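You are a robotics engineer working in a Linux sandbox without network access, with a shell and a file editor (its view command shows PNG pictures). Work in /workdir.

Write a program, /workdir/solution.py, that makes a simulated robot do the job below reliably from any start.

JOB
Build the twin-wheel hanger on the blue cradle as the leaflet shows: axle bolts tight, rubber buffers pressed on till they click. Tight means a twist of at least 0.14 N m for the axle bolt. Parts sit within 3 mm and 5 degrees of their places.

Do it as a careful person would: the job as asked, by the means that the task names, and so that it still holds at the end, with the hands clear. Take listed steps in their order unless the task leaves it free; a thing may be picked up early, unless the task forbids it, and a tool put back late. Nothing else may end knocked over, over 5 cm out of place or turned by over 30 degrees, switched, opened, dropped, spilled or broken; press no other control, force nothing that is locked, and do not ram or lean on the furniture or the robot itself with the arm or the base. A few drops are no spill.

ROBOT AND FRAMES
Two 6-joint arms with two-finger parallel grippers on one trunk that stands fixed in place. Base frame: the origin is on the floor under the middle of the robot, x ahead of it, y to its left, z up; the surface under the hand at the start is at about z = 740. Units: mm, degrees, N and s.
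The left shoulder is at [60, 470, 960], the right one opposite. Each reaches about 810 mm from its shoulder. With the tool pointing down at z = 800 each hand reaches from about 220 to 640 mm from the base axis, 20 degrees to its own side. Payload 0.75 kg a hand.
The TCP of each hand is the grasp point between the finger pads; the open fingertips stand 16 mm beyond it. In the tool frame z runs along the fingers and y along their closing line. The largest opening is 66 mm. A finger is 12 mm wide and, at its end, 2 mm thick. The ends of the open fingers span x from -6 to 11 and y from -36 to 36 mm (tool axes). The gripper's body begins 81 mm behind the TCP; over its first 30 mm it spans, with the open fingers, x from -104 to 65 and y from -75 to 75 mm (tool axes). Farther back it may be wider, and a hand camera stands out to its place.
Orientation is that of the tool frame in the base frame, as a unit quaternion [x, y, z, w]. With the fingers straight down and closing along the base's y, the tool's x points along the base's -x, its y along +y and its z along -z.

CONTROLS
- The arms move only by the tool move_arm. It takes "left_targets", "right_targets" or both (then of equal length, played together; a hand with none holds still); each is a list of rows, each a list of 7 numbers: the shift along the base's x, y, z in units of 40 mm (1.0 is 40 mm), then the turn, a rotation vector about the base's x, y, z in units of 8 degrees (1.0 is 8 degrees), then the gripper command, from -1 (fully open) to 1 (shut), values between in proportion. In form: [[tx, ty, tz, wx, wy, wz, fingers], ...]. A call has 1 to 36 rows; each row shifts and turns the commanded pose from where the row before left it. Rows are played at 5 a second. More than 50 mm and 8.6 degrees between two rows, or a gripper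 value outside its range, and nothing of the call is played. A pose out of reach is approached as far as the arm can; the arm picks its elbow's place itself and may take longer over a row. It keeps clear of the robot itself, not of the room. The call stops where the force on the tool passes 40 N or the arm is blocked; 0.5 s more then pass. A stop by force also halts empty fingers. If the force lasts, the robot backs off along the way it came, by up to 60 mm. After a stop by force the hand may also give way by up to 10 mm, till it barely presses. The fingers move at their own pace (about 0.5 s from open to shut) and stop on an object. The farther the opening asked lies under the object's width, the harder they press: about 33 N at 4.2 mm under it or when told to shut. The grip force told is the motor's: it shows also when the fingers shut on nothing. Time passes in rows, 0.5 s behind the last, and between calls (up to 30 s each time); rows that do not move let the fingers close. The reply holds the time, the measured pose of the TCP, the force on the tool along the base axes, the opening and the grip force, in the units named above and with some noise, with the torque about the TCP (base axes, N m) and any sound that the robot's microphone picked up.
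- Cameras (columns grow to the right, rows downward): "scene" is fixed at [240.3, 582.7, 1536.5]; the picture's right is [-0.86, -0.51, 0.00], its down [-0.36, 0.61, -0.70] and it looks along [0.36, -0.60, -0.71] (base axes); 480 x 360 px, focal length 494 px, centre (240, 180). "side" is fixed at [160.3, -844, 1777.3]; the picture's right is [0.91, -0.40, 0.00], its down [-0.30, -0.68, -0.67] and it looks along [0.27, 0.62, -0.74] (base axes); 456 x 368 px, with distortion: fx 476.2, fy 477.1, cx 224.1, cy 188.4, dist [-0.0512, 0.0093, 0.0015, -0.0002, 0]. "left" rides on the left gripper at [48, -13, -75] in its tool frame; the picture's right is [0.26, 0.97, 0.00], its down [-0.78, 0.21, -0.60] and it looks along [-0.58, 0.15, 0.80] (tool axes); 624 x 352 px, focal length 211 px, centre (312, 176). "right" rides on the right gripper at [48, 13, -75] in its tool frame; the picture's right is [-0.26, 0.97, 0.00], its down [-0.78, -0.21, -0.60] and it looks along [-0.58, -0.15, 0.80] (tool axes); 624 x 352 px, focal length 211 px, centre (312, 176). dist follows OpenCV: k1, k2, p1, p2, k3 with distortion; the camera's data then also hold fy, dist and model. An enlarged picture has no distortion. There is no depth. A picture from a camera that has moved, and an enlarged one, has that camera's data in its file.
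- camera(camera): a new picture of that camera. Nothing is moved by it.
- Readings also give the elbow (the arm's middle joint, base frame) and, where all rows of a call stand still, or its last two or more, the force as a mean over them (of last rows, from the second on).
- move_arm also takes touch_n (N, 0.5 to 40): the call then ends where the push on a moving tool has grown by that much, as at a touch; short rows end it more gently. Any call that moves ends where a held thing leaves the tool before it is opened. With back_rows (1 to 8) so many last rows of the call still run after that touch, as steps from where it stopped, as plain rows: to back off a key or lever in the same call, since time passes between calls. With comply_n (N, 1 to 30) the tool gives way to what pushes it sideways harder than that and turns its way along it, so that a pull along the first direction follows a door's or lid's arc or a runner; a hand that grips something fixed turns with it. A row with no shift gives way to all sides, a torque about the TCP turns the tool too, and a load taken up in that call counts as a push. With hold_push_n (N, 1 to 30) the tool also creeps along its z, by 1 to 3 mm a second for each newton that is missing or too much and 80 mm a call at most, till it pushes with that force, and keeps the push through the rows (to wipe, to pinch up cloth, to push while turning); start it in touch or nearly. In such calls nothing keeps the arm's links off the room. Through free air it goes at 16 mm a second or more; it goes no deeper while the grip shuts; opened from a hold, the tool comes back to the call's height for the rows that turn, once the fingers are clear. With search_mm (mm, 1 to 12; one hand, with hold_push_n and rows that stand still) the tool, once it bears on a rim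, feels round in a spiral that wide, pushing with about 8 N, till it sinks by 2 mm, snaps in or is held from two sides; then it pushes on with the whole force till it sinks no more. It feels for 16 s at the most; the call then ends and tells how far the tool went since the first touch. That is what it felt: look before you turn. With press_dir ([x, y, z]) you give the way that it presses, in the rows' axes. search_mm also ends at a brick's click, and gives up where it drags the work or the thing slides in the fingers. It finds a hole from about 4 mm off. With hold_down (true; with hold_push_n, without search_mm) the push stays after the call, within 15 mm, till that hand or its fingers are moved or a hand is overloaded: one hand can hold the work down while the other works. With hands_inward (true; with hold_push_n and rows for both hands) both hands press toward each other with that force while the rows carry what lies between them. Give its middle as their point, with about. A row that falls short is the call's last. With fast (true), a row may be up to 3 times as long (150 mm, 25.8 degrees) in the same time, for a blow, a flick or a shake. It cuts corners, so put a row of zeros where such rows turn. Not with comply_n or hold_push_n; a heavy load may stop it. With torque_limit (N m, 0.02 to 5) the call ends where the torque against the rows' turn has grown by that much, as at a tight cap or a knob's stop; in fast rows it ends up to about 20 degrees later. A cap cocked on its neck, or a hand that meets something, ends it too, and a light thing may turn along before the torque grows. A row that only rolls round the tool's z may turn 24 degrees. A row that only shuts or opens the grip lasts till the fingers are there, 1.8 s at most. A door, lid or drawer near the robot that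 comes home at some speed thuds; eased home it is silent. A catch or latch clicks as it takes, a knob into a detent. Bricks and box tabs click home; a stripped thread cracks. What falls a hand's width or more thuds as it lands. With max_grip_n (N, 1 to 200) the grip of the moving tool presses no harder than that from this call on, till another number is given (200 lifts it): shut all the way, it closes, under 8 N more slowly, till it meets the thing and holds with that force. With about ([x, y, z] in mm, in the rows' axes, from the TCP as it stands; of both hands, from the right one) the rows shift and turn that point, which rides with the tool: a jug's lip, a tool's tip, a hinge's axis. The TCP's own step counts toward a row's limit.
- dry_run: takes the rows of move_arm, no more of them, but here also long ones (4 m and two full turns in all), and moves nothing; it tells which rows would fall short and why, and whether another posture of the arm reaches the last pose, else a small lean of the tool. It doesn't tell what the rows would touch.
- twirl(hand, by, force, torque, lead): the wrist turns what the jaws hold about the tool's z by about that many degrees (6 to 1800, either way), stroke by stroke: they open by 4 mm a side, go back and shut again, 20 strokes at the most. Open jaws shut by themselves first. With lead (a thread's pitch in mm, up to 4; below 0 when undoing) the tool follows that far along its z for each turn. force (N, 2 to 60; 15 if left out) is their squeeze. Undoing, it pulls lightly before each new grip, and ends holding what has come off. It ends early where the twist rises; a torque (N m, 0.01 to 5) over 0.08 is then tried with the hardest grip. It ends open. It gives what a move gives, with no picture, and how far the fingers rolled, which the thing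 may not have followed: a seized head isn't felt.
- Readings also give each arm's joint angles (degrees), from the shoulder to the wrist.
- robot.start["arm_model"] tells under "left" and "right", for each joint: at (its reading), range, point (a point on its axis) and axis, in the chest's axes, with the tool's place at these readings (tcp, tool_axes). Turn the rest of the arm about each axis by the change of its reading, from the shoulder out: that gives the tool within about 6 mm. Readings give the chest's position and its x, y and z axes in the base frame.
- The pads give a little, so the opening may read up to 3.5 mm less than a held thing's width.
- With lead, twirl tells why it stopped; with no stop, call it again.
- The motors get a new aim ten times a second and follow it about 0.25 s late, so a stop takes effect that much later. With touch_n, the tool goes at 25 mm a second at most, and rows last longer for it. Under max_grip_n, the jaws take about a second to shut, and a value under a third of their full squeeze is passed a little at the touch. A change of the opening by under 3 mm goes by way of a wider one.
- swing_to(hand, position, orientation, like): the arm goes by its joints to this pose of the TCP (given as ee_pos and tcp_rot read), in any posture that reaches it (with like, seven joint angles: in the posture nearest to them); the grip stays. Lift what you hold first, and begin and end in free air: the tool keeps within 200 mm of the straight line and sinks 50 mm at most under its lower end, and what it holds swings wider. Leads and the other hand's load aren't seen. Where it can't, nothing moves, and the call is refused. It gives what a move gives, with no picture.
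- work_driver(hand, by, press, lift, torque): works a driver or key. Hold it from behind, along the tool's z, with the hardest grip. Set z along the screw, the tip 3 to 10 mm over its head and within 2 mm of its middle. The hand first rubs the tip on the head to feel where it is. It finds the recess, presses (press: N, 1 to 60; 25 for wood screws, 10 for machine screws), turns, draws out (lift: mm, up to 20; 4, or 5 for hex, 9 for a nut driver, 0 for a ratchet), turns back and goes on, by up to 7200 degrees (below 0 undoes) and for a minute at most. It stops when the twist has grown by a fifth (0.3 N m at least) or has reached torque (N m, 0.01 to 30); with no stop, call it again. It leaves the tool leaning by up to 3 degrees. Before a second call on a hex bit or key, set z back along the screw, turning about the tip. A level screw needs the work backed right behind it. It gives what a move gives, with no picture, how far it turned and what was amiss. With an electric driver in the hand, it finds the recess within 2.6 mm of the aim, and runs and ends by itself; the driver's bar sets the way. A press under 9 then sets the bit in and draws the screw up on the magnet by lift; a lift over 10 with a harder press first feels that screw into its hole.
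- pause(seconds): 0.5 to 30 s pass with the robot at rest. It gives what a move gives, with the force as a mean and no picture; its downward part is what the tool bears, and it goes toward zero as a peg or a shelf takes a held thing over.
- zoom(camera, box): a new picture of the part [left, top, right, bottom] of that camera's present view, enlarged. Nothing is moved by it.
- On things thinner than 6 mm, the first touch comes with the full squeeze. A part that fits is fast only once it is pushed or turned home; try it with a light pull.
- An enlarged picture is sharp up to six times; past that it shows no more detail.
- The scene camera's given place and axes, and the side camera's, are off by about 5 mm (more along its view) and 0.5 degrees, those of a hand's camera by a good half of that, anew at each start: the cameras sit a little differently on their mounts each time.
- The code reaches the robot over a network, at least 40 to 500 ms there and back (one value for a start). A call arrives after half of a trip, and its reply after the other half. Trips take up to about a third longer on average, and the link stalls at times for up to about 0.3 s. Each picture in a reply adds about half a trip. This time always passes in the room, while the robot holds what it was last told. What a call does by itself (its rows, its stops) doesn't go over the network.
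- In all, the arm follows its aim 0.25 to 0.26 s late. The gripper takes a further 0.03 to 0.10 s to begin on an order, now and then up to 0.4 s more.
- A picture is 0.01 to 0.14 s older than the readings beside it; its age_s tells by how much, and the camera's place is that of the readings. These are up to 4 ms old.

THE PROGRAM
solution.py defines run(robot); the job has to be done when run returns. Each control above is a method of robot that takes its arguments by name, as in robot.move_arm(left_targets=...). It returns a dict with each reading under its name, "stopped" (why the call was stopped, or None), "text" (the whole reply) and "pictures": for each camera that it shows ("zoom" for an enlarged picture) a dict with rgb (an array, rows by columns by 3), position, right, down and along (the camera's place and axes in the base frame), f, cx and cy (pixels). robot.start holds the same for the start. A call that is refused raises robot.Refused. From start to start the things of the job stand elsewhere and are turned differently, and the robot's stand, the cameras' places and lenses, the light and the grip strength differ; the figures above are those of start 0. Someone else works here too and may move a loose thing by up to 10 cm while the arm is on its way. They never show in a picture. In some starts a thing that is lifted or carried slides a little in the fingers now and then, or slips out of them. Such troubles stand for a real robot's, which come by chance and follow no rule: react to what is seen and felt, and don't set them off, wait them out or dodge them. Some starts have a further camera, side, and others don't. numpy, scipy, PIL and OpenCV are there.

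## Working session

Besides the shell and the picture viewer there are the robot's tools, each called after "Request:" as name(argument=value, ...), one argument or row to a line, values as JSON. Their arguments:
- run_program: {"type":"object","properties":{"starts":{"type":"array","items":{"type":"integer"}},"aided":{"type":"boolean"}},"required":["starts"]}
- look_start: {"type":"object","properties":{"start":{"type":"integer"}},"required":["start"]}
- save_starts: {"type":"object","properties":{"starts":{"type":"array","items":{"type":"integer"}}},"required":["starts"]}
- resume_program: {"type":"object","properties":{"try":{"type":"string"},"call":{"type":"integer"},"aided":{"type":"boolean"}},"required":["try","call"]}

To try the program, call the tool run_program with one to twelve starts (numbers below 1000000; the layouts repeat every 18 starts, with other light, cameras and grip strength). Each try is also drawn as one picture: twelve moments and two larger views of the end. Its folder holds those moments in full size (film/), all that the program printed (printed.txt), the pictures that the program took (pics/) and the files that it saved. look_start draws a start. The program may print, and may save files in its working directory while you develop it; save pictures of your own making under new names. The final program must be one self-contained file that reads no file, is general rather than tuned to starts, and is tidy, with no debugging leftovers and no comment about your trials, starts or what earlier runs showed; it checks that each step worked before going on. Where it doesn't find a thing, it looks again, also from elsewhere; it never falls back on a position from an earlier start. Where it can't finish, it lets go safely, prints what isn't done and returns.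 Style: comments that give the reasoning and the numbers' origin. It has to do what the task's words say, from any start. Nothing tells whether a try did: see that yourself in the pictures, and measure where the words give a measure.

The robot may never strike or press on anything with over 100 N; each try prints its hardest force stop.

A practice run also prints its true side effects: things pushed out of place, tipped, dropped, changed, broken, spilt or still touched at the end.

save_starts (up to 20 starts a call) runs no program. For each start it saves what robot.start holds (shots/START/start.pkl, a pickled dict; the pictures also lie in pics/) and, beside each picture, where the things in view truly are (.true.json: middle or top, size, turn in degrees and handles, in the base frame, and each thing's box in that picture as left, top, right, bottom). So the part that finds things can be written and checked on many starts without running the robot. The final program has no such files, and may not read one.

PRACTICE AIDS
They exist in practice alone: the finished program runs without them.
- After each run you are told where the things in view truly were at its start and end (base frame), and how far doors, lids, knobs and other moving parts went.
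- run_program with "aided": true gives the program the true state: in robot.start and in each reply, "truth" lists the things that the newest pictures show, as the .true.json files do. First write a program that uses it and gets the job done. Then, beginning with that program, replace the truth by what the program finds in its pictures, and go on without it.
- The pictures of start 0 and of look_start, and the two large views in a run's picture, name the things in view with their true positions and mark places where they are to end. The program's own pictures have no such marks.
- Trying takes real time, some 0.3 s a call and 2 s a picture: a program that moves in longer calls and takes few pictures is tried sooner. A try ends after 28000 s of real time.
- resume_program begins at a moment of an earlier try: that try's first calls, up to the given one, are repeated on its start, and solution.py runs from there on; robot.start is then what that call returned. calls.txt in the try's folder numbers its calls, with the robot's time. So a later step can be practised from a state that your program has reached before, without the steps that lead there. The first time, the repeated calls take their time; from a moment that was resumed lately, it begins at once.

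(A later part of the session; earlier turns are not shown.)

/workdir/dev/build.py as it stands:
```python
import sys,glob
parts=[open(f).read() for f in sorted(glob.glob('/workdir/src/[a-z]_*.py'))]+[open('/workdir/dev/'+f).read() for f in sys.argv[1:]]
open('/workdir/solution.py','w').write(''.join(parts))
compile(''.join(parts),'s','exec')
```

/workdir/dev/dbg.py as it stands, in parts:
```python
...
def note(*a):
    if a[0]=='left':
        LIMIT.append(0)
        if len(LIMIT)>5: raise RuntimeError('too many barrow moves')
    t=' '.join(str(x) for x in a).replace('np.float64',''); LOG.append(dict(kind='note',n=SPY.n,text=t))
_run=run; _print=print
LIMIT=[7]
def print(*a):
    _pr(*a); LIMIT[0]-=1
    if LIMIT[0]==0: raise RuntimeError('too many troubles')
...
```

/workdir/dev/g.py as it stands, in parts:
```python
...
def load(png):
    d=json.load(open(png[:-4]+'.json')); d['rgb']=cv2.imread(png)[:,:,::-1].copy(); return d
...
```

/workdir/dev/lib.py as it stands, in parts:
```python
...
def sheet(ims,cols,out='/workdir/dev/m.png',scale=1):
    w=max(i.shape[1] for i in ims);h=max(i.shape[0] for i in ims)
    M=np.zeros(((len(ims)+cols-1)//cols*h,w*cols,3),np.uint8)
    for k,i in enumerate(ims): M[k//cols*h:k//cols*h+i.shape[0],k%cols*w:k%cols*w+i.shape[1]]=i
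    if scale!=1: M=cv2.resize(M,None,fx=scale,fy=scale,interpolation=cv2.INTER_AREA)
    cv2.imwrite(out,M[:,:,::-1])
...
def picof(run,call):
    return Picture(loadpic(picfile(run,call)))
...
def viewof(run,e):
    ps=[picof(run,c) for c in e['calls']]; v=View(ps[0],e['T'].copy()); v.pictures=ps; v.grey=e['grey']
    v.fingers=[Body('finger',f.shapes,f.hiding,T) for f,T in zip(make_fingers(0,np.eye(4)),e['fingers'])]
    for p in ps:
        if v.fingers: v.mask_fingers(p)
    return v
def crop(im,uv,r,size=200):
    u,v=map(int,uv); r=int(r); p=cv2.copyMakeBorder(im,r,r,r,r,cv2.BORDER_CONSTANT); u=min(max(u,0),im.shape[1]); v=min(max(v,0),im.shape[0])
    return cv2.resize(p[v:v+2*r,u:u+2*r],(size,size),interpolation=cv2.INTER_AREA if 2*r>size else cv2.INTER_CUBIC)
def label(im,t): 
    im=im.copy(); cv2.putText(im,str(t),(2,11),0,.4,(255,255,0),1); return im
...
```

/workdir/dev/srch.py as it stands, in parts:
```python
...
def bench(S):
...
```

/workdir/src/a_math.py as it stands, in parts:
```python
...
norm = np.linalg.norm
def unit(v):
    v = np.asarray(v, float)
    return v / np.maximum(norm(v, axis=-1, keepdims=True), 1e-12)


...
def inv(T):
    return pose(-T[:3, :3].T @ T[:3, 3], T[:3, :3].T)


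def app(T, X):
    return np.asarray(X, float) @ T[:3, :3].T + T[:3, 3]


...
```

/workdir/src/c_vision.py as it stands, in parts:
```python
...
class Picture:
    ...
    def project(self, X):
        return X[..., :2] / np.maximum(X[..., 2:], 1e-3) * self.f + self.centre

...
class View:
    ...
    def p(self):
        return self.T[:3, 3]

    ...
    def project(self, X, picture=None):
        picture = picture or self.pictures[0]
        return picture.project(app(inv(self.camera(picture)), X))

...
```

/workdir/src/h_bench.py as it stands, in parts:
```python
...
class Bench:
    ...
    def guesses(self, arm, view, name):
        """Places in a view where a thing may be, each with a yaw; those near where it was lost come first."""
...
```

View /workdir/dev/m.png

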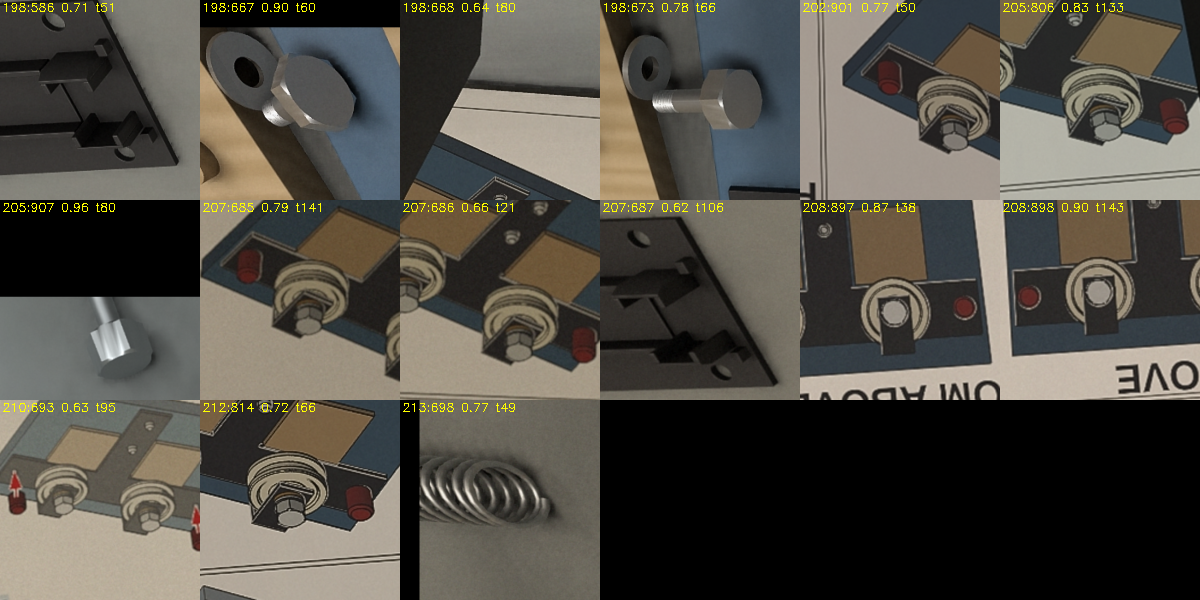

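```bash
cd /workdir && python3 -c "
import pickle
print(sorted({(o['run'],o['drop']) for o in pickle.load(open('dev/t24_washer.pkl','rb')) if o['run'] in('200','210','215')}))" ; cat > dev/t26.py <<'EOF'
# wide-picture guesses of the outline matcher, with the present code
exec(open('/workdir/dev/lost.py').read().split("if __name__")[0])
exec('def bench'+open('/workdir/dev/srch.py').read().split("def bench")[1].split('class FakeArm')[0])
cases=pickle.load(open('/workdir/dev/cases.pkl','rb')); ims=[]
class A:
    def enlarged(s,v,*a): return v
for c in cases:
    if c['name']!=sys.argv[1] or c['X'][2]<745: continue
    v=viewof(c['run'],c['e']); B=bench(c['e']['bodies']+c['e']['scene']); B.lost_at=c['lost']; t0=time.time()
    B.loose=[p for p in B.loose if norm(p.middle-c['X'])>8]
    G=list(B.guesses(A(),v,c['name'])); d=c['X']-v.p
    print(c['run'][-3:],c['e']['n'],'t',c['tilt'],'z',int(c['X'][2]),'d',int(norm((c['X']-c['lost'])[:2])),int(norm(d)),f'{time.time()-t0:.1f}s',''.join('*' if norm(np.cross(d,unit(p-v.p)))<14 else '.' for p,_ in G))
    if 30<c['tilt']<150 and len(ims)<18:
        z=picof(c['run'],c['zoom']) if c['zoom'] else v.pictures[0]
        ims.append(label(crop(z.rgb,v.project(c['X'],z),35*z.f/app(inv(v.T),c['X'])[2],200),f"{c['run'][-3:]}:{c['e']['n']}"))
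sheet(ims,6)
EOF
python3 dev/t26.py washer
```

```text
[('200', 502), ('200', 579), ('210', 449), ('210', 476), ('215', 595)]
198 471 t 0 z 761 d 10 342 0.5s *...*...
198 493 t 103 z 750 d 20 360 0.5s ........
198 499 t 103 z 750 d 20 321 0.5s ...........
198 508 t 103 z 750 d 20 409 0.4s .........
198 515 t 103 z 750 d 20 402 0.5s ........*
198 522 t 103 z 750 d 20 326 0.4s ....*...
198 529 t 103 z 750 d 20 436 0.4s *......
200 513 t 73 z 750 d 59 308 0.5s .....*..
200 520 t 73 z 750 d 59 358 0.5s *.........
200 529 t 73 z 750 d 59 361 0.5s *......*.
200 537 t 73 z 750 d 59 438 0.4s *.....*.*
200 545 t 73 z 750 d 59 368 0.5s .........
200 552 t 73 z 750 d 59 243 0.4s .......*
200 559 t 73 z 750 d 59 391 0.5s ............
200 589 t 180 z 761 d 91 287 0.5s *...*...
200 596 t 180 z 761 d 91 381 0.4s .*....**..
200 605 t 180 z 761 d 91 366 0.5s ..*...*...
200 625 t 180 z 761 d 91 331 0.4s .*...*...
200 632 t 180 z 761 d 91 370 0.4s *....*...
200 640 t 180 z 761 d 91 474 0.3s .*.....
207 595 t 0 z 761 d 26 328 0.4s *...*...
208 677 t 0 z 757 d 74 356 0.5s .*......*
208 701 t 28 z 783 d 19 315 0.4s ......*...
208 717 t 28 z 783 d 19 354 0.5s ...........*
208 727 t 28 z 783 d 19 355 0.3s ....*...
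208 734 t 28 z 783 d 19 376 0.4s .........*..
208 756 t 28 z 783 d 19 421 0.3s .........
210 458 t 0 z 762 d 41 336 0.5s *.....*.
210 486 t 27 z 784 d 17 327 0.5s ..........
210 509 t 27 z 784 d 17 288 0.4s .........
210 516 t 27 z 784 d 17 315 0.4s .......*
210 522 t 27 z 784 d 17 414 0.3s .........*
213 537 t 0 z 757 d 53 323 0.5s .*....*
213 607 t 165 z 760 d 50 346 0.5s .*......*..
215 604 t 55 z 749 d 27 293 0.5s ...........
215 613 t 55 z 749 d 27 348 0.4s ......*...
215 621 t 55 z 749 d 27 377 0.6s ..........
215 630 t 55 z 749 d 27 382 0.4s .........
215 638 t 55 z 749 d 27 379 0.5s ........
215 653 t 55 z 749 d 27 415 0.3s *....**..
```

View /workdir/dev/m.png

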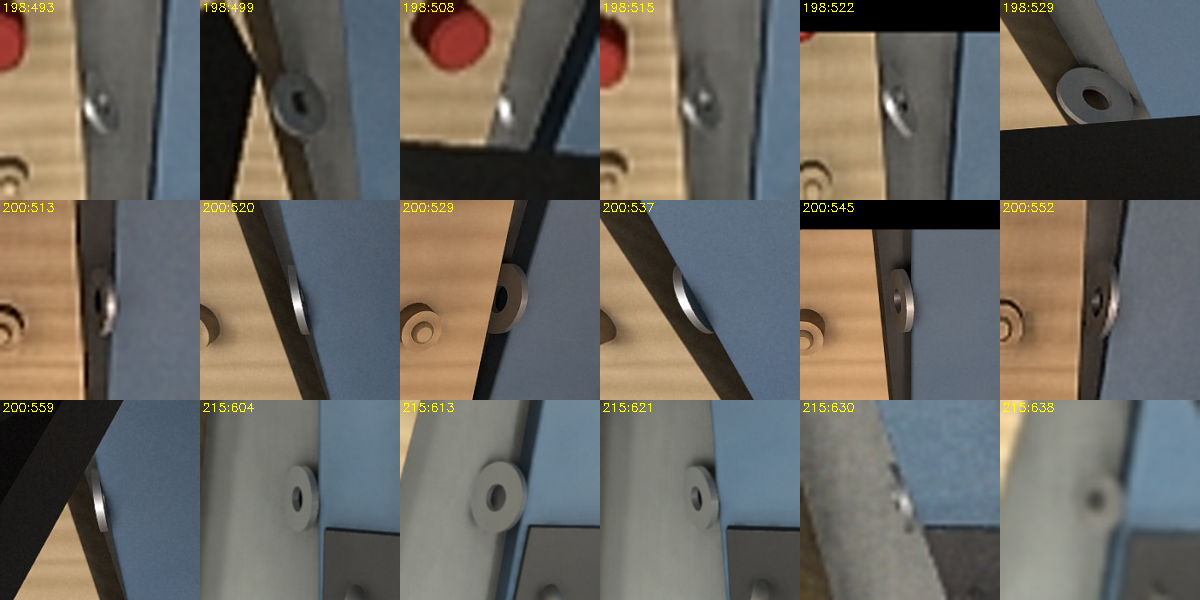

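```bash
cd /workdir && sed -i 's/if len(LIMIT)>5:/if len(LIMIT)>12:/; s/^LIMIT=\[7\]/LIMIT=[14]/' dev/dbg.py && cat dev/xp.py dev/x.py && python3 dev/build.py dbg.py xp.py && python3 -m pyflakes solution.py 2>/dev/null | head
```

```text
def dev(robot): upto(robot,'put in the left bush')
def dev(robot): _run(robot)
```

Request:
run_program(
  starts=[198],
)

```text
start 198: the program ran to its end; ended at 412 s after 366 calls; force stops 0; side effects: none; picture: runs/033_start198/film.png
truly, at the start (base frame, mm): hanger frame middle [592.0, 225.0, 767.0], turned -76.0 degrees; nylon wheel middle [421.0, 29.0, 749.0], turned 155.0 degrees; brass bush middle [598.0, -167.0, 773.0], turned -84.0 degrees; axle washer middle [548.0, -172.0, 770.0], turned -84.0 degrees; nylon wheel middle [410.0, -346.0, 749.0], turned 171.0 degrees; brass bush middle [603.0, -219.0, 773.0], turned -84.0 degrees; axle washer middle [553.0, -224.0, 770.0], turned -84.0 degrees; axle bolt middle [581.0, -300.0, 747.0], turned -135.0 degrees; rubber buffer middle [498.0, -177.0, 769.0], turned -84.0 degrees; axle bolt middle [407.0, -231.0, 747.0], turned -14.0 degrees; rubber buffer middle [503.0, -229.0, 769.0], turned -84.0 degrees; nylon guide middle [485.0, -395.0, 753.0], turned -84.0 degrees; coil spring middle [395.0, -430.0, 751.0], turned -95.0 degrees; nylon guide middle [475.0, -455.0, 753.0], turned -98.0 degrees; latch plate middle [595.0, -435.0, 749.0], turned -87.0 degrees; axle board middle [575.0, -195.0, 756.0], turned -84.0 degrees
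truly, at the end (base frame, mm): hanger frame middle [537.0, 0.0, 770.0], turned -91.0 degrees; nylon wheel middle [586.0, 49.0, 769.0], turned 109.0 degrees; brass bush middle [586.0, 49.0, 773.0], turned -171.0 degrees; axle washer middle [548.0, -172.0, 770.0], turned -84.0 degrees; nylon wheel middle [586.0, -52.0, 769.0], turned 21.0 degrees; brass bush middle [603.0, -219.0, 773.0], turned -84.0 degrees; axle washer middle [553.0, -224.0, 770.0], turned -84.0 degrees; axle bolt middle [581.0, -300.0, 747.0], turned -135.0 degrees; rubber buffer middle [498.0, -177.0, 769.0], turned -84.0 degrees; axle bolt middle [407.0, -231.0, 747.0], turned -14.0 degrees; rubber buffer middle [503.0, -229.0, 769.0], turned -84.0 degrees; coil spring middle [395.0, -430.0, 751.0], turned -95.0 degrees; anti-jump disc middle [410.0, 450.0, 749.0], turned -90.0 degrees; anti-jump disc middle [395.0, 530.0, 749.0], turned -90.0 degrees; nylon guide middle [475.0, -455.0, 753.0], turned -98.0 degrees; nylon guide middle [485.0, -395.0, 753.0], turned -84.0 degrees
256 put in the left bush: the left arm was stopped in row 8 (left hand): the held thing left the tool
366 The hanger is built.
366 calls 366 sim 412 real 496
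```

```bash
cd /workdir && python3 dev/build.py dbg.py x.py
```

```text
(no output)
```

Request:
run_program(
  starts=[216,217,218,219,220,221,222,223,225,227,230,233],
)

```text
start 216: the program ran to its end; ended at 1359 s after 816 calls; force stops 0; side effects: none; picture: runs/034_start216/film.png
truly, at the start (base frame, mm): hanger frame middle [592.0, 225.0, 767.0], turned -76.0 degrees; nylon wheel middle [421.0, 29.0, 749.0], turned 155.0 degrees; brass bush middle [598.0, -167.0, 773.0], turned -84.0 degrees; axle washer middle [548.0, -172.0, 770.0], turned -84.0 degrees; nylon wheel middle [410.0, -346.0, 749.0], turned 171.0 degrees; brass bush middle [603.0, -219.0, 773.0], turned -84.0 degrees; axle washer middle [553.0, -224.0, 770.0], turned -84.0 degrees; axle bolt middle [581.0, -300.0, 747.0], turned -135.0 degrees; rubber buffer middle [498.0, -177.0, 769.0], turned -84.0 degrees; axle bolt middle [407.0, -231.0, 747.0], turned -14.0 degrees; rubber buffer middle [503.0, -229.0, 769.0], turned -84.0 degrees; nylon guide middle [485.0, -395.0, 753.0], turned -84.0 degrees; coil spring middle [395.0, -430.0, 751.0], turned -95.0 degrees; nylon guide middle [475.0, -455.0, 753.0], turned -98.0 degrees; axle board middle [575.0, -195.0, 756.0], turned -84.0 degrees; latch plate middle [595.0, -435.0, 749.0], turned -87.0 degrees
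truly, at the end (base frame, mm): hanger frame middle [536.0, 0.0, 770.0], turned -90.0 degrees; nylon wheel middle [585.0, 50.0, 769.0], turned 113.0 degrees; brass bush middle [584.0, 50.0, 773.0], turned 55.0 degrees; axle washer middle [584.0, 50.0, 788.0], turned -139.0 degrees; nylon wheel middle [585.0, -50.0, 769.0], turned 23.0 degrees; brass bush middle [585.0, -49.0, 773.0], turned -129.0 degrees; axle washer middle [585.0, -49.0, 788.0], turned -130.0 degrees; axle bolt middle [585.0, -50.0, 778.0], turned 78.0 degrees; rubber buffer middle [584.0, 106.0, 770.0], turned 154.0 degrees; axle bolt middle [584.0, 50.0, 778.0], turned 129.0 degrees; rubber buffer middle [585.0, -106.0, 770.0], turned 155.0 degrees; anti-jump disc middle [410.0, 450.0, 749.0], turned -90.0 degrees; anti-jump disc middle [395.0, 530.0, 749.0], turned -90.0 degrees; coil spring middle [395.0, -430.0, 751.0], turned -95.0 degrees; nylon guide middle [475.0, -455.0, 753.0], turned -98.0 degrees; wax pot middle [510.0, 435.0, 763.0], turned -90.0 degrees
380 lay on the right washer: the washer is not in line with its bush
398 lay on the right washer: the washer is not in line with its bush
816 The hanger is built.
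816 calls 816 sim 1359 real 1668

start 217: the program ran to its end; ended at 1092 s after 808 calls; force stops 0; side effects: none; picture: runs/034_start217/film.png
truly, at the start (base frame, mm): hanger frame middle [495.0, 217.0, 765.0], turned -2.0 degrees; nylon wheel middle [346.0, 19.0, 749.0], turned 120.0 degrees; brass bush middle [524.0, -217.0, 773.0], turned -90.0 degrees; axle washer middle [474.0, -217.0, 770.0], turned -90.0 degrees; nylon wheel middle [349.0, -135.0, 749.0], turned -159.0 degrees; brass bush middle [524.0, -269.0, 773.0], turned -90.0 degrees; axle washer middle [474.0, -269.0, 770.0], turned -90.0 degrees; axle bolt middle [450.0, -148.0, 747.0], turned 5.0 degrees; rubber buffer middle [424.0, -217.0, 769.0], turned -90.0 degrees; axle bolt middle [343.0, -289.0, 747.0], turned 40.0 degrees; rubber buffer middle [424.0, -269.0, 769.0], turned -90.0 degrees; nylon guide middle [435.0, -395.0, 753.0], turned -84.0 degrees; coil spring middle [345.0, -430.0, 751.0], turned -95.0 degrees; nylon guide middle [425.0, -455.0, 753.0], turned -98.0 degrees; axle board middle [499.0, -243.0, 756.0], turned -90.0 degrees; latch plate middle [545.0, -435.0, 749.0], turned -87.0 degrees
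truly, at the end (base frame, mm): hanger frame middle [486.0, 0.0, 770.0], turned -90.0 degrees; nylon wheel middle [535.0, 49.0, 769.0], turned -121.0 degrees; brass bush middle [535.0, 49.0, 773.0], turned 4.0 degrees; axle washer middle [535.0, 49.0, 788.0], turned -166.0 degrees; nylon wheel middle [534.0, -50.0, 769.0], turned 10.0 degrees; brass bush middle [534.0, -50.0, 773.0], turned 178.0 degrees; axle washer middle [534.0, -50.0, 788.0], turned 39.0 degrees; axle bolt middle [535.0, 50.0, 778.0], turned 100.0 degrees; rubber buffer middle [536.0, 106.0, 770.0], turned -143.0 degrees; axle bolt middle [534.0, -50.0, 778.0], turned 76.0 degrees; rubber buffer middle [534.0, -106.0, 770.0], turned 145.0 degrees; coil spring middle [345.0, -430.0, 751.0], turned -95.0 degrees; anti-jump disc middle [345.0, 530.0, 749.0], turned -90.0 degrees; nylon guide middle [425.0, -455.0, 753.0], turned -98.0 degrees; wax pot middle [460.0, 435.0, 763.0], turned -90.0 degrees; nylon guide middle [435.0, -395.0, 753.0], turned -84.0 degrees
808 The hanger is built.
808 calls 808 sim 1092 real 1397

start 218: the program ran to its end; ended at 532 s after 428 calls; force stops 0; side effects: none; picture: runs/034_start218/film.png
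truly, at the start (base frame, mm): hanger frame middle [407.0, 341.0, 765.0], turned 47.0 degrees; nylon wheel middle [342.0, 60.0, 749.0], turned -60.0 degrees; brass bush middle [511.0, -54.0, 773.0], turned -86.0 degrees; axle washer middle [462.0, -58.0, 770.0], turned -86.0 degrees; nylon wheel middle [344.0, -194.0, 749.0], turned -64.0 degrees; brass bush middle [515.0, -106.0, 773.0], turned -86.0 degrees; axle washer middle [466.0, -110.0, 770.0], turned -86.0 degrees; axle bolt middle [625.0, -208.0, 747.0], turned 1.0 degrees; rubber buffer middle [412.0, -62.0, 769.0], turned -86.0 degrees; axle bolt middle [468.0, -179.0, 747.0], turned 9.0 degrees; rubber buffer middle [416.0, -113.0, 769.0], turned -86.0 degrees; frame rest middle [447.0, 368.0, 746.0], turned -159.0 degrees; coil spring middle [345.0, -330.0, 751.0], turned -95.0 degrees; nylon guide middle [435.0, -295.0, 753.0], turned -84.0 degrees; axle board middle [489.0, -82.0, 756.0], turned -86.0 degrees; nylon guide middle [425.0, -355.0, 753.0], turned -98.0 degrees
truly, at the end (base frame, mm): hanger frame middle [486.0, 100.0, 770.0], turned -90.0 degrees; nylon wheel middle [534.0, 150.0, 769.0], turned -180.0 degrees; brass bush middle [534.0, 151.0, 773.0], turned -22.0 degrees; axle washer middle [534.0, 150.0, 788.0], turned -55.0 degrees; nylon wheel middle [534.0, 50.0, 769.0], turned 40.0 degrees; brass bush middle [534.0, 50.0, 773.0], turned -31.0 degrees; axle washer middle [535.0, 50.0, 788.0], turned -33.0 degrees; axle bolt middle [625.0, -208.0, 747.0], turned 1.0 degrees; rubber buffer middle [410.0, -57.0, 769.0], turned -87.0 degrees; axle bolt middle [468.0, -179.0, 747.0], turned 9.0 degrees; rubber buffer middle [412.0, -109.0, 769.0], turned -87.0 degrees; anti-jump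 disc middle [360.0, 550.0, 749.0], turned -90.0 degrees; latch bar middle [345.0, -530.0, 746.0], turned -88.0 degrees; wax pot middle [460.0, 535.0, 763.0], turned -90.0 degrees; coil spring middle [345.0, -330.0, 751.0], turned -95.0 degrees; anti-jump disc middle [345.0, 630.0, 749.0], turned -90.0 degrees
381 put in the left bolt: there is no way to grip the bolt
386 put in the left bolt: there is no way to grip the bolt
390 put in the left bolt: there is no way to grip the bolt
394 put in the left bolt: there is no way to grip the bolt
398 put in the left bolt: there is no way to grip the bolt
402 put in the left bolt: there is no way to grip the bolt
406 put in the left bolt: there is no way to grip the bolt
410 put in the left bolt: there is no way to grip the bolt
414 put in the left bolt: there is no way to grip the bolt
418 put in the left bolt: there is no way to grip the bolt
428 Not done: put in the left bolt; tighten the left b
428 calls 428 sim 532 real 600

start 219: the program ran to its end; ended at 720 s after 431 calls; force stops 0; side effects: none; picture: runs/034_start219/film.png
truly, at the start (base frame, mm): hanger frame middle [494.0, 213.0, 766.0], turned -18.0 degrees; nylon wheel middle [313.0, 0.0, 749.0], turned -154.0 degrees; brass bush middle [508.0, -252.0, 773.0], turned -93.0 degrees; axle washer middle [458.0, -249.0, 770.0], turned -93.0 degrees; nylon wheel middle [309.0, -369.0, 749.0], turned -146.0 degrees; brass bush middle [505.0, -304.0, 773.0], turned -93.0 degrees; axle washer middle [455.0, -301.0, 770.0], turned -93.0 degrees; axle bolt middle [494.0, -192.0, 747.0], turned -95.0 degrees; rubber buffer middle [408.0, -246.0, 769.0], turned -93.0 degrees; axle bolt middle [608.0, -166.0, 747.0], turned 102.0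 degrees; rubber buffer middle [405.0, -298.0, 769.0], turned -93.0 degrees; nylon guide middle [435.0, -445.0, 753.0], turned -84.0 degrees; nylon guide middle [425.0, -505.0, 753.0], turned -98.0 degrees; coil spring middle [345.0, -480.0, 751.0], turned -95.0 degrees; latch plate middle [545.0, -485.0, 749.0], turned -87.0 degrees; axle board middle [481.0, -277.0, 756.0], turned -93.0 degrees
truly, at the end (base frame, mm): hanger frame middle [486.0, -51.0, 770.0], turned -91.0 degrees; nylon wheel middle [536.0, -1.0, 769.0], turned 121.0 degrees; brass bush middle [536.0, -1.0, 773.0], turned 4.0 degrees; axle washer middle [458.0, -249.0, 770.0], turned -93.0 degrees; nylon wheel middle [535.0, -101.0, 769.0], turned 28.0 degrees; brass bush middle [505.0, -304.0, 773.0], turned -93.0 degrees; axle washer middle [455.0, -301.0, 770.0], turned -93.0 degrees; axle bolt middle [494.0, -192.0, 747.0], turned -95.0 degrees; rubber buffer middle [408.0, -246.0, 769.0], turned -93.0 degrees; axle bolt middle [608.0, -166.0, 747.0], turned 102.0 degrees; rubber buffer middle [405.0, -298.0, 769.0], turned -93.0 degrees; frame rest middle [504.0, 232.0, 746.0], turned -174.0 degrees; leaflet middle [778.0, -65.0, 873.0], turned -92.0 degrees; anti-jump disc middle [345.0, 480.0, 749.0], turned -90.0 degrees; anti-jump disc middle [360.0, 400.0, 749.0], turned -90.0 degrees; floor guide middle [460.0, 475.0, 757.0], turned -102.0 degrees
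284 put in the left bush: the bush is not where it was expected
330 put in the left bush: the grip on the bush failed
348 put in the left bush: the grip on the bush failed
372 put in the left bush: the grip on the bush failed
389 put in the left bush: the grip on the bush failed
405 put in the left bush: the grip on the bush failed
422 put in the left bush: the grip on the bush failed
431 locate:1636 < pick:1717 < fetch:1775 < place_bush:2147 < run:2336 < dev:2426 < run:2419 TypeError: can't multiply sequence by non-int of type 'numpy.bool'
431 calls 431 sim 719 real 771

start 220: the program ran to its end; ended at 1454 s after 1010 calls; force stops 0; side effects: none; picture: runs/034_start220/film.png
truly, at the start (base frame, mm): hanger frame middle [458.0, 229.0, 766.0], turned -72.0 degrees; nylon wheel middle [321.0, -218.0, 749.0], turned 83.0 degrees; brass bush middle [503.0, -189.0, 773.0], turned -88.0 degrees; axle washer middle [453.0, -190.0, 770.0], turned -88.0 degrees; nylon wheel middle [296.0, -54.0, 749.0], turned 95.0 degrees; brass bush middle [505.0, -241.0, 773.0], turned -88.0 degrees; axle washer middle [455.0, -242.0, 770.0], turned -88.0 degrees; axle bolt middle [288.0, -139.0, 747.0], turned -76.0 degrees; rubber buffer middle [403.0, -192.0, 769.0], turned -88.0 degrees; axle bolt middle [413.0, -340.0, 747.0], turned -74.0 degrees; rubber buffer middle [405.0, -244.0, 769.0], turned -88.0 degrees; axle board middle [479.0, -216.0, 756.0], turned -88.0 degrees; frame rest middle [477.0, 251.0, 746.0], turned 168.0 degrees; nylon guide middle [385.0, -395.0, 753.0], turned -84.0 degrees; coil spring middle [295.0, -430.0, 751.0], turned -95.0 degrees; nylon guide middle [375.0, -455.0, 753.0], turned -98.0 degrees
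truly, at the end (base frame, mm): hanger frame middle [436.0, 0.0, 770.0], turned -90.0 degrees; nylon wheel middle [484.0, -49.0, 769.0], turned -143.0 degrees; brass bush middle [485.0, 50.0, 773.0], turned 21.0 degrees; axle washer middle [485.0, 50.0, 788.0], turned 20.0 degrees; nylon wheel middle [485.0, 50.0, 769.0], turned -167.0 degrees; brass bush middle [484.0, -50.0, 773.0], turned 4.0 degrees; axle washer middle [484.0, -49.0, 788.0], turned 30.0 degrees; axle bolt middle [484.0, 50.0, 778.0], turned 101.0 degrees; rubber buffer middle [484.0, 106.0, 770.0], turned 10.0 degrees; axle bolt middle [484.0, -50.0, 778.0], turned 79.0 degrees; rubber buffer middle [484.0, -106.0, 770.0], turned 41.0 degrees; anti-jump disc middle [295.0, 530.0, 749.0], turned -90.0 degrees; anti-jump disc middle [310.0, 450.0, 749.0], turned -90.0 degrees; coil spring middle [295.0, -430.0, 751.0], turned -95.0 degrees; nylon guide middle [375.0, -455.0, 753.0], turned -98.0 degrees; floor guide middle [410.0, 525.0, 757.0], turned -102.0 degrees
78 put the frame on its pins: the frame tips in the fingers
1010 The hanger is built.
1010 calls 1010 sim 1454 real 1832

start 221: the program ran to its end; ended at 1379 s after 983 calls; force stops 0; side effects: none; picture: runs/034_start221/film.png
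truly, at the start (base frame, mm): hanger frame middle [374.0, 264.0, 765.0], turned 52.0 degrees; nylon wheel middle [318.0, 45.0, 749.0], turned -171.0 degrees; brass bush middle [565.0, -157.0, 773.0], turned -83.0 degrees; axle washer middle [515.0, -163.0, 770.0], turned -83.0 degrees; nylon wheel middle [362.0, -92.0, 749.0], turned 1.0 degrees; brass bush middle [571.0, -209.0, 773.0], turned -83.0 degrees; axle washer middle [521.0, -214.0, 770.0], turned -83.0 degrees; axle bolt middle [298.0, -187.0, 747.0], turned 35.0 degrees; rubber buffer middle [466.0, -168.0, 769.0], turned -83.0 degrees; axle bolt middle [596.0, -17.0, 747.0], turned 18.0 degrees; rubber buffer middle [472.0, -220.0, 769.0], turned -83.0 degrees; frame rest middle [421.0, 293.0, 746.0], turned -176.0 degrees; nylon guide middle [435.0, -345.0, 753.0], turned -84.0 degrees; coil spring middle [345.0, -380.0, 751.0], turned -95.0 degrees; nylon guide middle [425.0, -405.0, 753.0], turned -98.0 degrees; axle board middle [543.0, -186.0, 756.0], turned -83.0 degrees
truly, at the end (base frame, mm): hanger frame middle [486.0, 50.0, 770.0], turned -90.0 degrees; nylon wheel middle [535.0, 99.0, 769.0], turned -1.0 degrees; brass bush middle [535.0, 99.0, 773.0], turned 18.0 degrees; axle washer middle [535.0, 99.0, 788.0], turned -97.0 degrees; nylon wheel middle [534.0, -1.0, 769.0], turned 90.0 degrees; brass bush middle [534.0, 0.0, 773.0], turned -5.0 degrees; axle washer middle [534.0, 0.0, 788.0], turned -6.0 degrees; axle bolt middle [534.0, 0.0, 778.0], turned 74.0 degrees; rubber buffer middle [535.0, 156.0, 770.0], turned -156.0 degrees; axle bolt middle [535.0, 100.0, 778.0], turned -62.0 degrees; rubber buffer middle [534.0, -56.0, 770.0], turned 81.0 degrees; anti-jump disc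 middle [360.0, 500.0, 749.0], turned -90.0 degrees; coil spring middle [345.0, -380.0, 751.0], turned -95.0 degrees; latch bar middle [345.0, -580.0, 746.0], turned -88.0 degrees; anti-jump disc middle [345.0, 580.0, 749.0], turned -90.0 degrees; wax pot middle [460.0, 485.0, 763.0], turned -90.0 degrees
467 lay on the right washer: the washer is not in line with its bush
493 lay on the right washer: the washer is not in line with its bush
513 lay on the right washer: the washer is not in line with its bush
556 put in the left bolt: the bolt is held so that it does not reach its place
560 put in the left bolt: the bolt is held so that it does not reach its place
983 The hanger is built.
983 calls 983 sim 1379 real 1689

start 222: the program ran to its end; ended at 948 s after 621 calls; force stops 0; side effects: none; picture: runs/034_start222/film.png
truly, at the start (base frame, mm): hanger frame middle [525.0, 257.0, 766.0], turned 94.0 degrees; nylon wheel middle [381.0, -158.0, 749.0], turned 8.0 degrees; brass bush middle [566.0, -193.0, 773.0], turned -91.0 degrees; axle washer middle [516.0, -192.0, 770.0], turned -91.0 degrees; nylon wheel middle [373.0, -260.0, 749.0], turned 69.0 degrees; brass bush middle [565.0, -245.0, 773.0], turned -91.0 degrees; axle washer middle [515.0, -244.0, 770.0], turned -91.0 degrees; axle bolt middle [676.0, -91.0, 747.0], turned -32.0 degrees; rubber buffer middle [466.0, -192.0, 769.0], turned -91.0 degrees; axle bolt middle [660.0, -342.0, 747.0], turned -106.0 degrees; rubber buffer middle [465.0, -244.0, 769.0], turned -91.0 degrees; nylon guide middle [485.0, -395.0, 753.0], turned -84.0 degrees; coil spring middle [395.0, -430.0, 751.0], turned -95.0 degrees; nylon guide middle [475.0, -455.0, 753.0], turned -98.0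 degrees; axle board middle [541.0, -218.0, 756.0], turned -91.0 degrees; latch plate middle [595.0, -435.0, 749.0], turned -87.0 degrees
truly, at the end (base frame, mm): hanger frame middle [536.0, 0.0, 770.0], turned -90.0 degrees; nylon wheel middle [585.0, 50.0, 769.0], turned 45.0 degrees; brass bush middle [585.0, 50.0, 773.0], turned 46.0 degrees; axle washer middle [585.0, 50.0, 788.0], turned -152.0 degrees; nylon wheel middle [584.0, -50.0, 769.0], turned 163.0 degrees; brass bush middle [584.0, -50.0, 773.0], turned 0.0 degrees; axle washer middle [585.0, -49.0, 788.0], turned 0.0 degrees; axle bolt middle [676.0, -91.0, 747.0], turned -32.0 degrees; rubber buffer middle [466.0, -192.0, 769.0], turned -91.0 degrees; axle bolt middle [660.0, -342.0, 747.0], turned -106.0 degrees; rubber buffer middle [465.0, -244.0, 769.0], turned -91.0 degrees; coil spring middle [395.0, -430.0, 751.0], turned -95.0 degrees; anti-jump disc middle [395.0, 530.0, 749.0], turned -90.0 degrees; anti-jump disc middle [410.0, 450.0, 749.0], turned -90.0 degrees; nylon guide middle [475.0, -455.0, 753.0], turned -98.0 degrees; nylon guide middle [485.0, -395.0, 753.0], turned -84.0 degrees
398 put in the right bush: the bush does not go into its hole
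427 put in the right bush: the bush has moved in the fingers
574 put in the left bolt: there is no way to grip the bolt
579 put in the left bolt: there is no way to grip the bolt
583 put in the left bolt: there is no way to grip the bolt
587 put in the left bolt: there is no way to grip the bolt
591 put in the left bolt: there is no way to grip the bolt
595 put in the left bolt: there is no way to grip the bolt
599 put in the left bolt: there is no way to grip the bolt
603 put in the left bolt: there is no way to grip the bolt
607 put in the left bolt: there is no way to grip the bolt
611 put in the left bolt: there is no way to grip the bolt
621 Not done: put in the left bolt; tighten the left b
621 calls 621 sim 947 real 1009

start 223: the program ran to its end; ended at 718 s after 452 calls; force stops 0; side effects: none; picture: runs/034_start223/film.png
truly, at the start (base frame, mm): hanger frame middle [345.0, 349.0, 766.0], turned -68.0 degrees; nylon wheel middle [273.0, -89.0, 749.0], turned 47.0 degrees; brass bush middle [520.0, -84.0, 773.0], turned -89.0 degrees; axle washer middle [470.0, -84.0, 770.0], turned -89.0 degrees; nylon wheel middle [321.0, -217.0, 749.0], turned -78.0 degrees; brass bush middle [521.0, -136.0, 773.0], turned -89.0 degrees; axle washer middle [471.0, -136.0, 770.0], turned -89.0 degrees; axle bolt middle [298.0, 16.0, 747.0], turned -118.0 degrees; rubber buffer middle [420.0, -85.0, 769.0], turned -89.0 degrees; axle bolt middle [595.0, -246.0, 747.0], turned -11.0 degrees; rubber buffer middle [421.0, -137.0, 769.0], turned -89.0 degrees; nylon guide middle [385.0, -295.0, 753.0], turned -84.0 degrees; axle board middle [496.0, -110.0, 756.0], turned -89.0 degrees; coil spring middle [295.0, -330.0, 751.0], turned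 -95.0 degrees; nylon guide middle [375.0, -355.0, 753.0], turned -98.0 degrees; latch plate middle [495.0, -335.0, 749.0], turned -87.0 degrees
truly, at the end (base frame, mm): hanger frame middle [436.0, 101.0, 770.0], turned -89.0 degrees; nylon wheel middle [484.0, 151.0, 769.0], turned -146.0 degrees; brass bush middle [484.0, 151.0, 773.0], turned -46.0 degrees; axle washer middle [484.0, 151.0, 788.0], turned -46.0 degrees; nylon wheel middle [486.0, 52.0, 769.0], turned 144.0 degrees; brass bush middle [486.0, 52.0, 773.0], turned 9.0 degrees; axle washer middle [455.0, 42.0, 770.0], turned 66.0 degrees; axle bolt middle [298.0, 16.0, 747.0], turned -118.0 degrees; rubber buffer middle [419.0, -87.0, 769.0], turned -89.0 degrees; axle bolt middle [595.0, -246.0, 747.0], turned -11.0 degrees; rubber buffer middle [420.0, -138.0, 769.0], turned -89.0 degrees; axle board middle [495.0, -112.0, 756.0], turned -89.0 degrees; latch bar middle [295.0, -530.0, 746.0], turned -88.0 degrees; leaflet middle [655.0, 232.0, 873.0], turned -84.0 degrees; nylon guide middle [375.0, -355.0, 753.0], turned -98.0 degrees; coil spring middle [295.0, -330.0, 751.0], turned -95.0 degrees
440 lay on the right washer: the washer is not where it was expected
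452 locate:1636 < pick:1717 < fetch:1775 < place_washer:2168 < run:2336 < dev:2426 < run:2419 TypeError: can't multiply sequence by non-int of type 'numpy.bool'
452 calls 452 sim 716 real 770

start 225: the program ran to its end; ended at 2094 s after 1312 calls; force stops 0; side effects: none; picture: runs/034_start225/film.png
truly, at the start (base frame, mm): hanger frame middle [445.0, 238.0, 761.0], turned 67.0 degrees; nylon wheel middle [310.0, 9.0, 749.0], turned 135.0 degrees; brass bush middle [482.0, -203.0, 773.0], turned -73.0 degrees; axle washer middle [434.0, -218.0, 770.0], turned -73.0 degrees; nylon wheel middle [284.0, -297.0, 749.0], turned -13.0 degrees; brass bush middle [497.0, -253.0, 773.0], turned -73.0 degrees; axle washer middle [449.0, -268.0, 770.0], turned -73.0 degrees; axle bolt middle [341.0, -110.0, 747.0], turned -171.0 degrees; rubber buffer middle [386.0, -233.0, 769.0], turned -73.0 degrees; axle bolt middle [584.0, -36.0, 747.0], turned -165.0 degrees; rubber buffer middle [402.0, -282.0, 769.0], turned -73.0 degrees; nylon guide middle [385.0, -395.0, 753.0], turned -84.0 degrees; coil spring middle [295.0, -430.0, 751.0], turned -95.0 degrees; nylon guide middle [375.0, -455.0, 753.0], turned -98.0 degrees; frame rest middle [364.0, 244.0, 746.0], turned 161.0 degrees; axle board middle [466.0, -235.0, 756.0], turned -73.0 degrees
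truly, at the end (base frame, mm): hanger frame middle [436.0, 1.0, 770.0], turned -90.0 degrees; nylon wheel middle [484.0, 50.0, 769.0], turned -79.0 degrees; brass bush middle [484.0, 51.0, 773.0], turned 5.0 degrees; axle washer middle [484.0, 51.0, 788.0], turned 4.0 degrees; nylon wheel middle [484.0, -49.0, 769.0], turned 140.0 degrees; brass bush middle [485.0, -49.0, 773.0], turned 21.0 degrees; axle washer middle [485.0, -49.0, 788.0], turned 21.0 degrees; axle bolt middle [485.0, -49.0, 778.0], turned 56.0 degrees; rubber buffer middle [484.0, 107.0, 770.0], turned -158.0 degrees; axle bolt middle [484.0, 51.0, 778.0], turned 138.0 degrees; rubber buffer middle [460.0, -227.0, 769.0], turned -68.0 degrees; anti-jump disc middle [310.0, 450.0, 749.0], turned -90.0 degrees; wax pot middle [410.0, 435.0, 763.0], turned -90.0 degrees; anti-jump disc middle [295.0, 530.0, 749.0], turned -90.0 degrees; nylon guide middle [385.0, -395.0, 753.0], turned -84.0 degrees; floor guide middle [410.0, 525.0, 757.0], turned -102.0 degrees
358 put in the left bush: the bush does not go into its hole
515 lay on the right washer: the washer is not in line with its bush
546 put in the left bolt: the bolt is held so that it does not reach its place
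820 put in the left bolt: the bolt does not go into its hole
870 put in the left bolt: the grip on the bolt failed
1303 press on the right buffer: the buffer is not where it was expected
1312 match_outline:1127 < likely_poses:1554 < best_pose:1563 < identify_part:1576 < scan:1462 < search:1412 < choose:1940 < place_buffe ValueError: operands could not be broadcast together with shapes (1,45,45) (1,45,0)
1312 calls 1312 sim 2091 real 2815

start 227: the program ran to its end; ended at 1685 s after 1226 calls; force stops 0; side effects: none; picture: runs/034_start227/film.png
truly, at the start (base frame, mm): hanger frame middle [435.0, 234.0, 766.0], turned 162.0 degrees; nylon wheel middle [338.0, -176.0, 749.0], turned 0.0 degrees; brass bush middle [540.0, -249.0, 773.0], turned -90.0 degrees; axle washer middle [490.0, -249.0, 770.0], turned -90.0 degrees; nylon wheel middle [325.0, -367.0, 749.0], turned 118.0 degrees; brass bush middle [540.0, -301.0, 773.0], turned -90.0 degrees; axle washer middle [490.0, -301.0, 770.0], turned -90.0 degrees; axle bolt middle [349.0, -250.0, 747.0], turned -152.0 degrees; rubber buffer middle [440.0, -249.0, 769.0], turned -90.0 degrees; axle bolt middle [419.0, -195.0, 747.0], turned 115.0 degrees; rubber buffer middle [440.0, -301.0, 769.0], turned -90.0 degrees; coil spring middle [345.0, -480.0, 751.0], turned -95.0 degrees; nylon guide middle [435.0, -445.0, 753.0], turned -84.0 degrees; nylon guide middle [425.0, -505.0, 753.0], turned -98.0 degrees; axle board middle [515.0, -275.0, 756.0], turned -90.0 degrees; latch plate middle [545.0, -485.0, 749.0], turned -87.0 degrees
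truly, at the end (base frame, mm): hanger frame middle [486.0, -50.0, 770.0], turned -90.0 degrees; nylon wheel middle [535.0, -1.0, 769.0], turned 103.0 degrees; brass bush middle [535.0, 0.0, 773.0], turned 3.0 degrees; axle washer middle [535.0, 0.0, 788.0], turned 2.0 degrees; nylon wheel middle [535.0, -100.0, 769.0], turned -75.0 degrees; brass bush middle [535.0, -100.0, 773.0], turned 2.0 degrees; axle washer middle [535.0, -100.0, 788.0], turned 31.0 degrees; axle bolt middle [535.0, -100.0, 778.0], turned 49.0 degrees; rubber buffer middle [534.0, 56.0, 770.0], turned 81.0 degrees; axle bolt middle [534.0, 0.0, 778.0], turned 79.0 degrees; rubber buffer middle [535.0, -156.0, 770.0], turned 158.0 degrees; anti-jump disc middle [345.0, 480.0, 749.0], turned -90.0 degrees; coil spring middle [345.0, -480.0, 751.0], turned -95.0 degrees; anti-jump disc middle [360.0, 400.0, 749.0], turned -90.0 degrees; nylon guide middle [425.0, -505.0, 753.0], turned -98.0 degrees; nylon guide middle [435.0, -445.0, 753.0], turned -84.0 degrees
334 put in the left bush: the bush does not go into its hole
608 put in the left bolt: the fingers do not get down round the bolt
701 put in the left bolt: the fingers do not get down round the bolt
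794 put in the left bolt: the fingers do not get down round the bolt
1226 The hanger is built.
1226 calls 1226 sim 1685 real 2017

start 230: the program ran to its end; ended at 840 s after 671 calls; force stops 0; side effects: none; picture: runs/034_start230/film.png
truly, at the start (base frame, mm): hanger frame middle [448.0, 411.0, 766.0], turned 141.0 degrees; nylon wheel middle [330.0, 93.0, 749.0], turned -90.0 degrees; brass bush middle [548.0, -40.0, 773.0], turned -89.0 degrees; axle washer middle [498.0, -40.0, 770.0], turned -89.0 degrees; nylon wheel middle [431.0, -172.0, 749.0], turned 98.0 degrees; brass bush middle [549.0, -92.0, 773.0], turned -89.0 degrees; axle washer middle [499.0, -92.0, 770.0], turned -89.0 degrees; axle bolt middle [649.0, -159.0, 747.0], turned 91.0 degrees; rubber buffer middle [448.0, -41.0, 769.0], turned -89.0 degrees; axle bolt middle [294.0, -150.0, 747.0], turned 127.0 degrees; rubber buffer middle [449.0, -93.0, 769.0], turned -89.0 degrees; frame rest middle [412.0, 392.0, 746.0], turned 179.0 degrees; nylon guide middle [435.0, -245.0, 753.0], turned -84.0 degrees; coil spring middle [345.0, -280.0, 751.0], turned -95.0 degrees; axle board middle [523.0, -66.0, 756.0], turned -89.0 degrees; nylon guide middle [425.0, -305.0, 753.0], turned -98.0 degrees
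truly, at the end (base frame, mm): hanger frame middle [487.0, 149.0, 770.0], turned -91.0 degrees; nylon wheel middle [537.0, 198.0, 769.0], turned -173.0 degrees; brass bush middle [537.0, 197.0, 773.0], turned -13.0 degrees; axle washer middle [537.0, 198.0, 788.0], turned -54.0 degrees; nylon wheel middle [534.0, 98.0, 769.0], turned 156.0 degrees; brass bush middle [534.0, 98.0, 773.0], turned -137.0 degrees; axle washer middle [534.0, 98.0, 788.0], turned -50.0 degrees; axle bolt middle [649.0, -159.0, 747.0], turned 91.0 degrees; rubber buffer middle [447.0, -41.0, 769.0], turned -89.0 degrees; axle bolt middle [294.0, -150.0, 747.0], turned 127.0 degrees; rubber buffer middle [448.0, -93.0, 769.0], turned -89.0 degrees; latch bar middle [345.0, -480.0, 746.0], turned -88.0 degrees; anti-jump disc middle [360.0, 600.0, 749.0], turned -90.0 degrees; frame rest middle [411.0, 390.0, 746.0], turned 179.0 degrees; wax pot middle [460.0, 585.0, 763.0], turned -90.0 degrees; nylon guide middle [425.0, -305.0, 753.0], turned -98.0 degrees
81 put the frame on its pins: the frame tips in the fingers
331 put in the left bush: the bush has moved in the fingers
407 put in the left bush: the bush does not go into its hole
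624 put in the left bolt: there is no way to grip the bolt
629 put in the left bolt: there is no way to grip the bolt
633 put in the left bolt: there is no way to grip the bolt
637 put in the left bolt: there is no way to grip the bolt
641 put in the left bolt: there is no way to grip the bolt
645 put in the left bolt: there is no way to grip the bolt
649 put in the left bolt: there is no way to grip the bolt
653 put in the left bolt: there is no way to grip the bolt
657 put in the left bolt: there is no way to grip the bolt
661 put in the left bolt: there is no way to grip the bolt
671 Not done: put in the left bolt; tighten the left b
671 print:2414 < run:2348 < dev:2426 < run:2419 RuntimeError: too many troubles
671 calls 671 sim 840 real 966

start 233: the program ran to its end; ended at 1242 s after 840 calls; force stops 0; side effects: none; picture: runs/034_start233/film.png
truly, at the start (base frame, mm): hanger frame middle [410.0, 271.0, 772.0], turned 164.0 degrees; nylon wheel middle [315.0, 0.0, 749.0], turned -30.0 degrees; brass bush middle [447.0, -141.0, 773.0], turned -100.0 degrees; axle washer middle [398.0, -132.0, 770.0], turned -100.0 degrees; nylon wheel middle [288.0, -296.0, 749.0], turned -40.0 degrees; brass bush middle [438.0, -192.0, 773.0], turned -100.0 degrees; axle washer middle [389.0, -183.0, 770.0], turned -100.0 degrees; axle bolt middle [658.0, -232.0, 747.0], turned -26.0 degrees; rubber buffer middle [349.0, -123.0, 769.0], turned -100.0 degrees; axle bolt middle [592.0, -230.0, 747.0], turned 69.0 degrees; rubber buffer middle [340.0, -174.0, 769.0], turned -100.0 degrees; nylon guide middle [385.0, -345.0, 753.0], turned -84.0 degrees; axle board middle [418.0, -162.0, 756.0], turned -100.0 degrees; coil spring middle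 [295.0, -380.0, 751.0], turned -95.0 degrees; nylon guide middle [375.0, -405.0, 753.0], turned -98.0 degrees; frame rest middle [406.0, 312.0, 746.0], turned 172.0 degrees
truly, at the end (base frame, mm): hanger frame middle [436.0, 50.0, 770.0], turned -90.0 degrees; nylon wheel middle [485.0, 99.0, 769.0], turned 134.0 degrees; brass bush middle [485.0, 99.0, 773.0], turned 1.0 degrees; axle washer middle [485.0, 100.0, 788.0], turned -45.0 degrees; nylon wheel middle [485.0, -1.0, 769.0], turned 169.0 degrees; brass bush middle [485.0, -1.0, 773.0], turned 35.0 degrees; axle washer middle [485.0, 0.0, 788.0], turned 68.0 degrees; axle bolt middle [484.0, 0.0, 778.0], turned 169.0 degrees; rubber buffer middle [485.0, 156.0, 770.0], turned -4.0 degrees; axle bolt middle [485.0, 100.0, 778.0], turned -2.0 degrees; rubber buffer middle [484.0, -56.0, 770.0], turned 129.0 degrees; anti-jump disc middle [310.0, 500.0, 749.0], turned -90.0 degrees; wax pot middle [410.0, 485.0, 763.0], turned -90.0 degrees; nylon guide middle [375.0, -405.0, 753.0], turned -98.0 degrees; coil spring middle [295.0, -380.0, 751.0], turned -95.0 degrees; anti-jump disc middle [295.0, 580.0, 749.0], turned -90.0 degrees
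245 put in the left bush: the bush is not where it was expected
840 The hanger is built.
840 calls 840 sim 1242 real 1493
```

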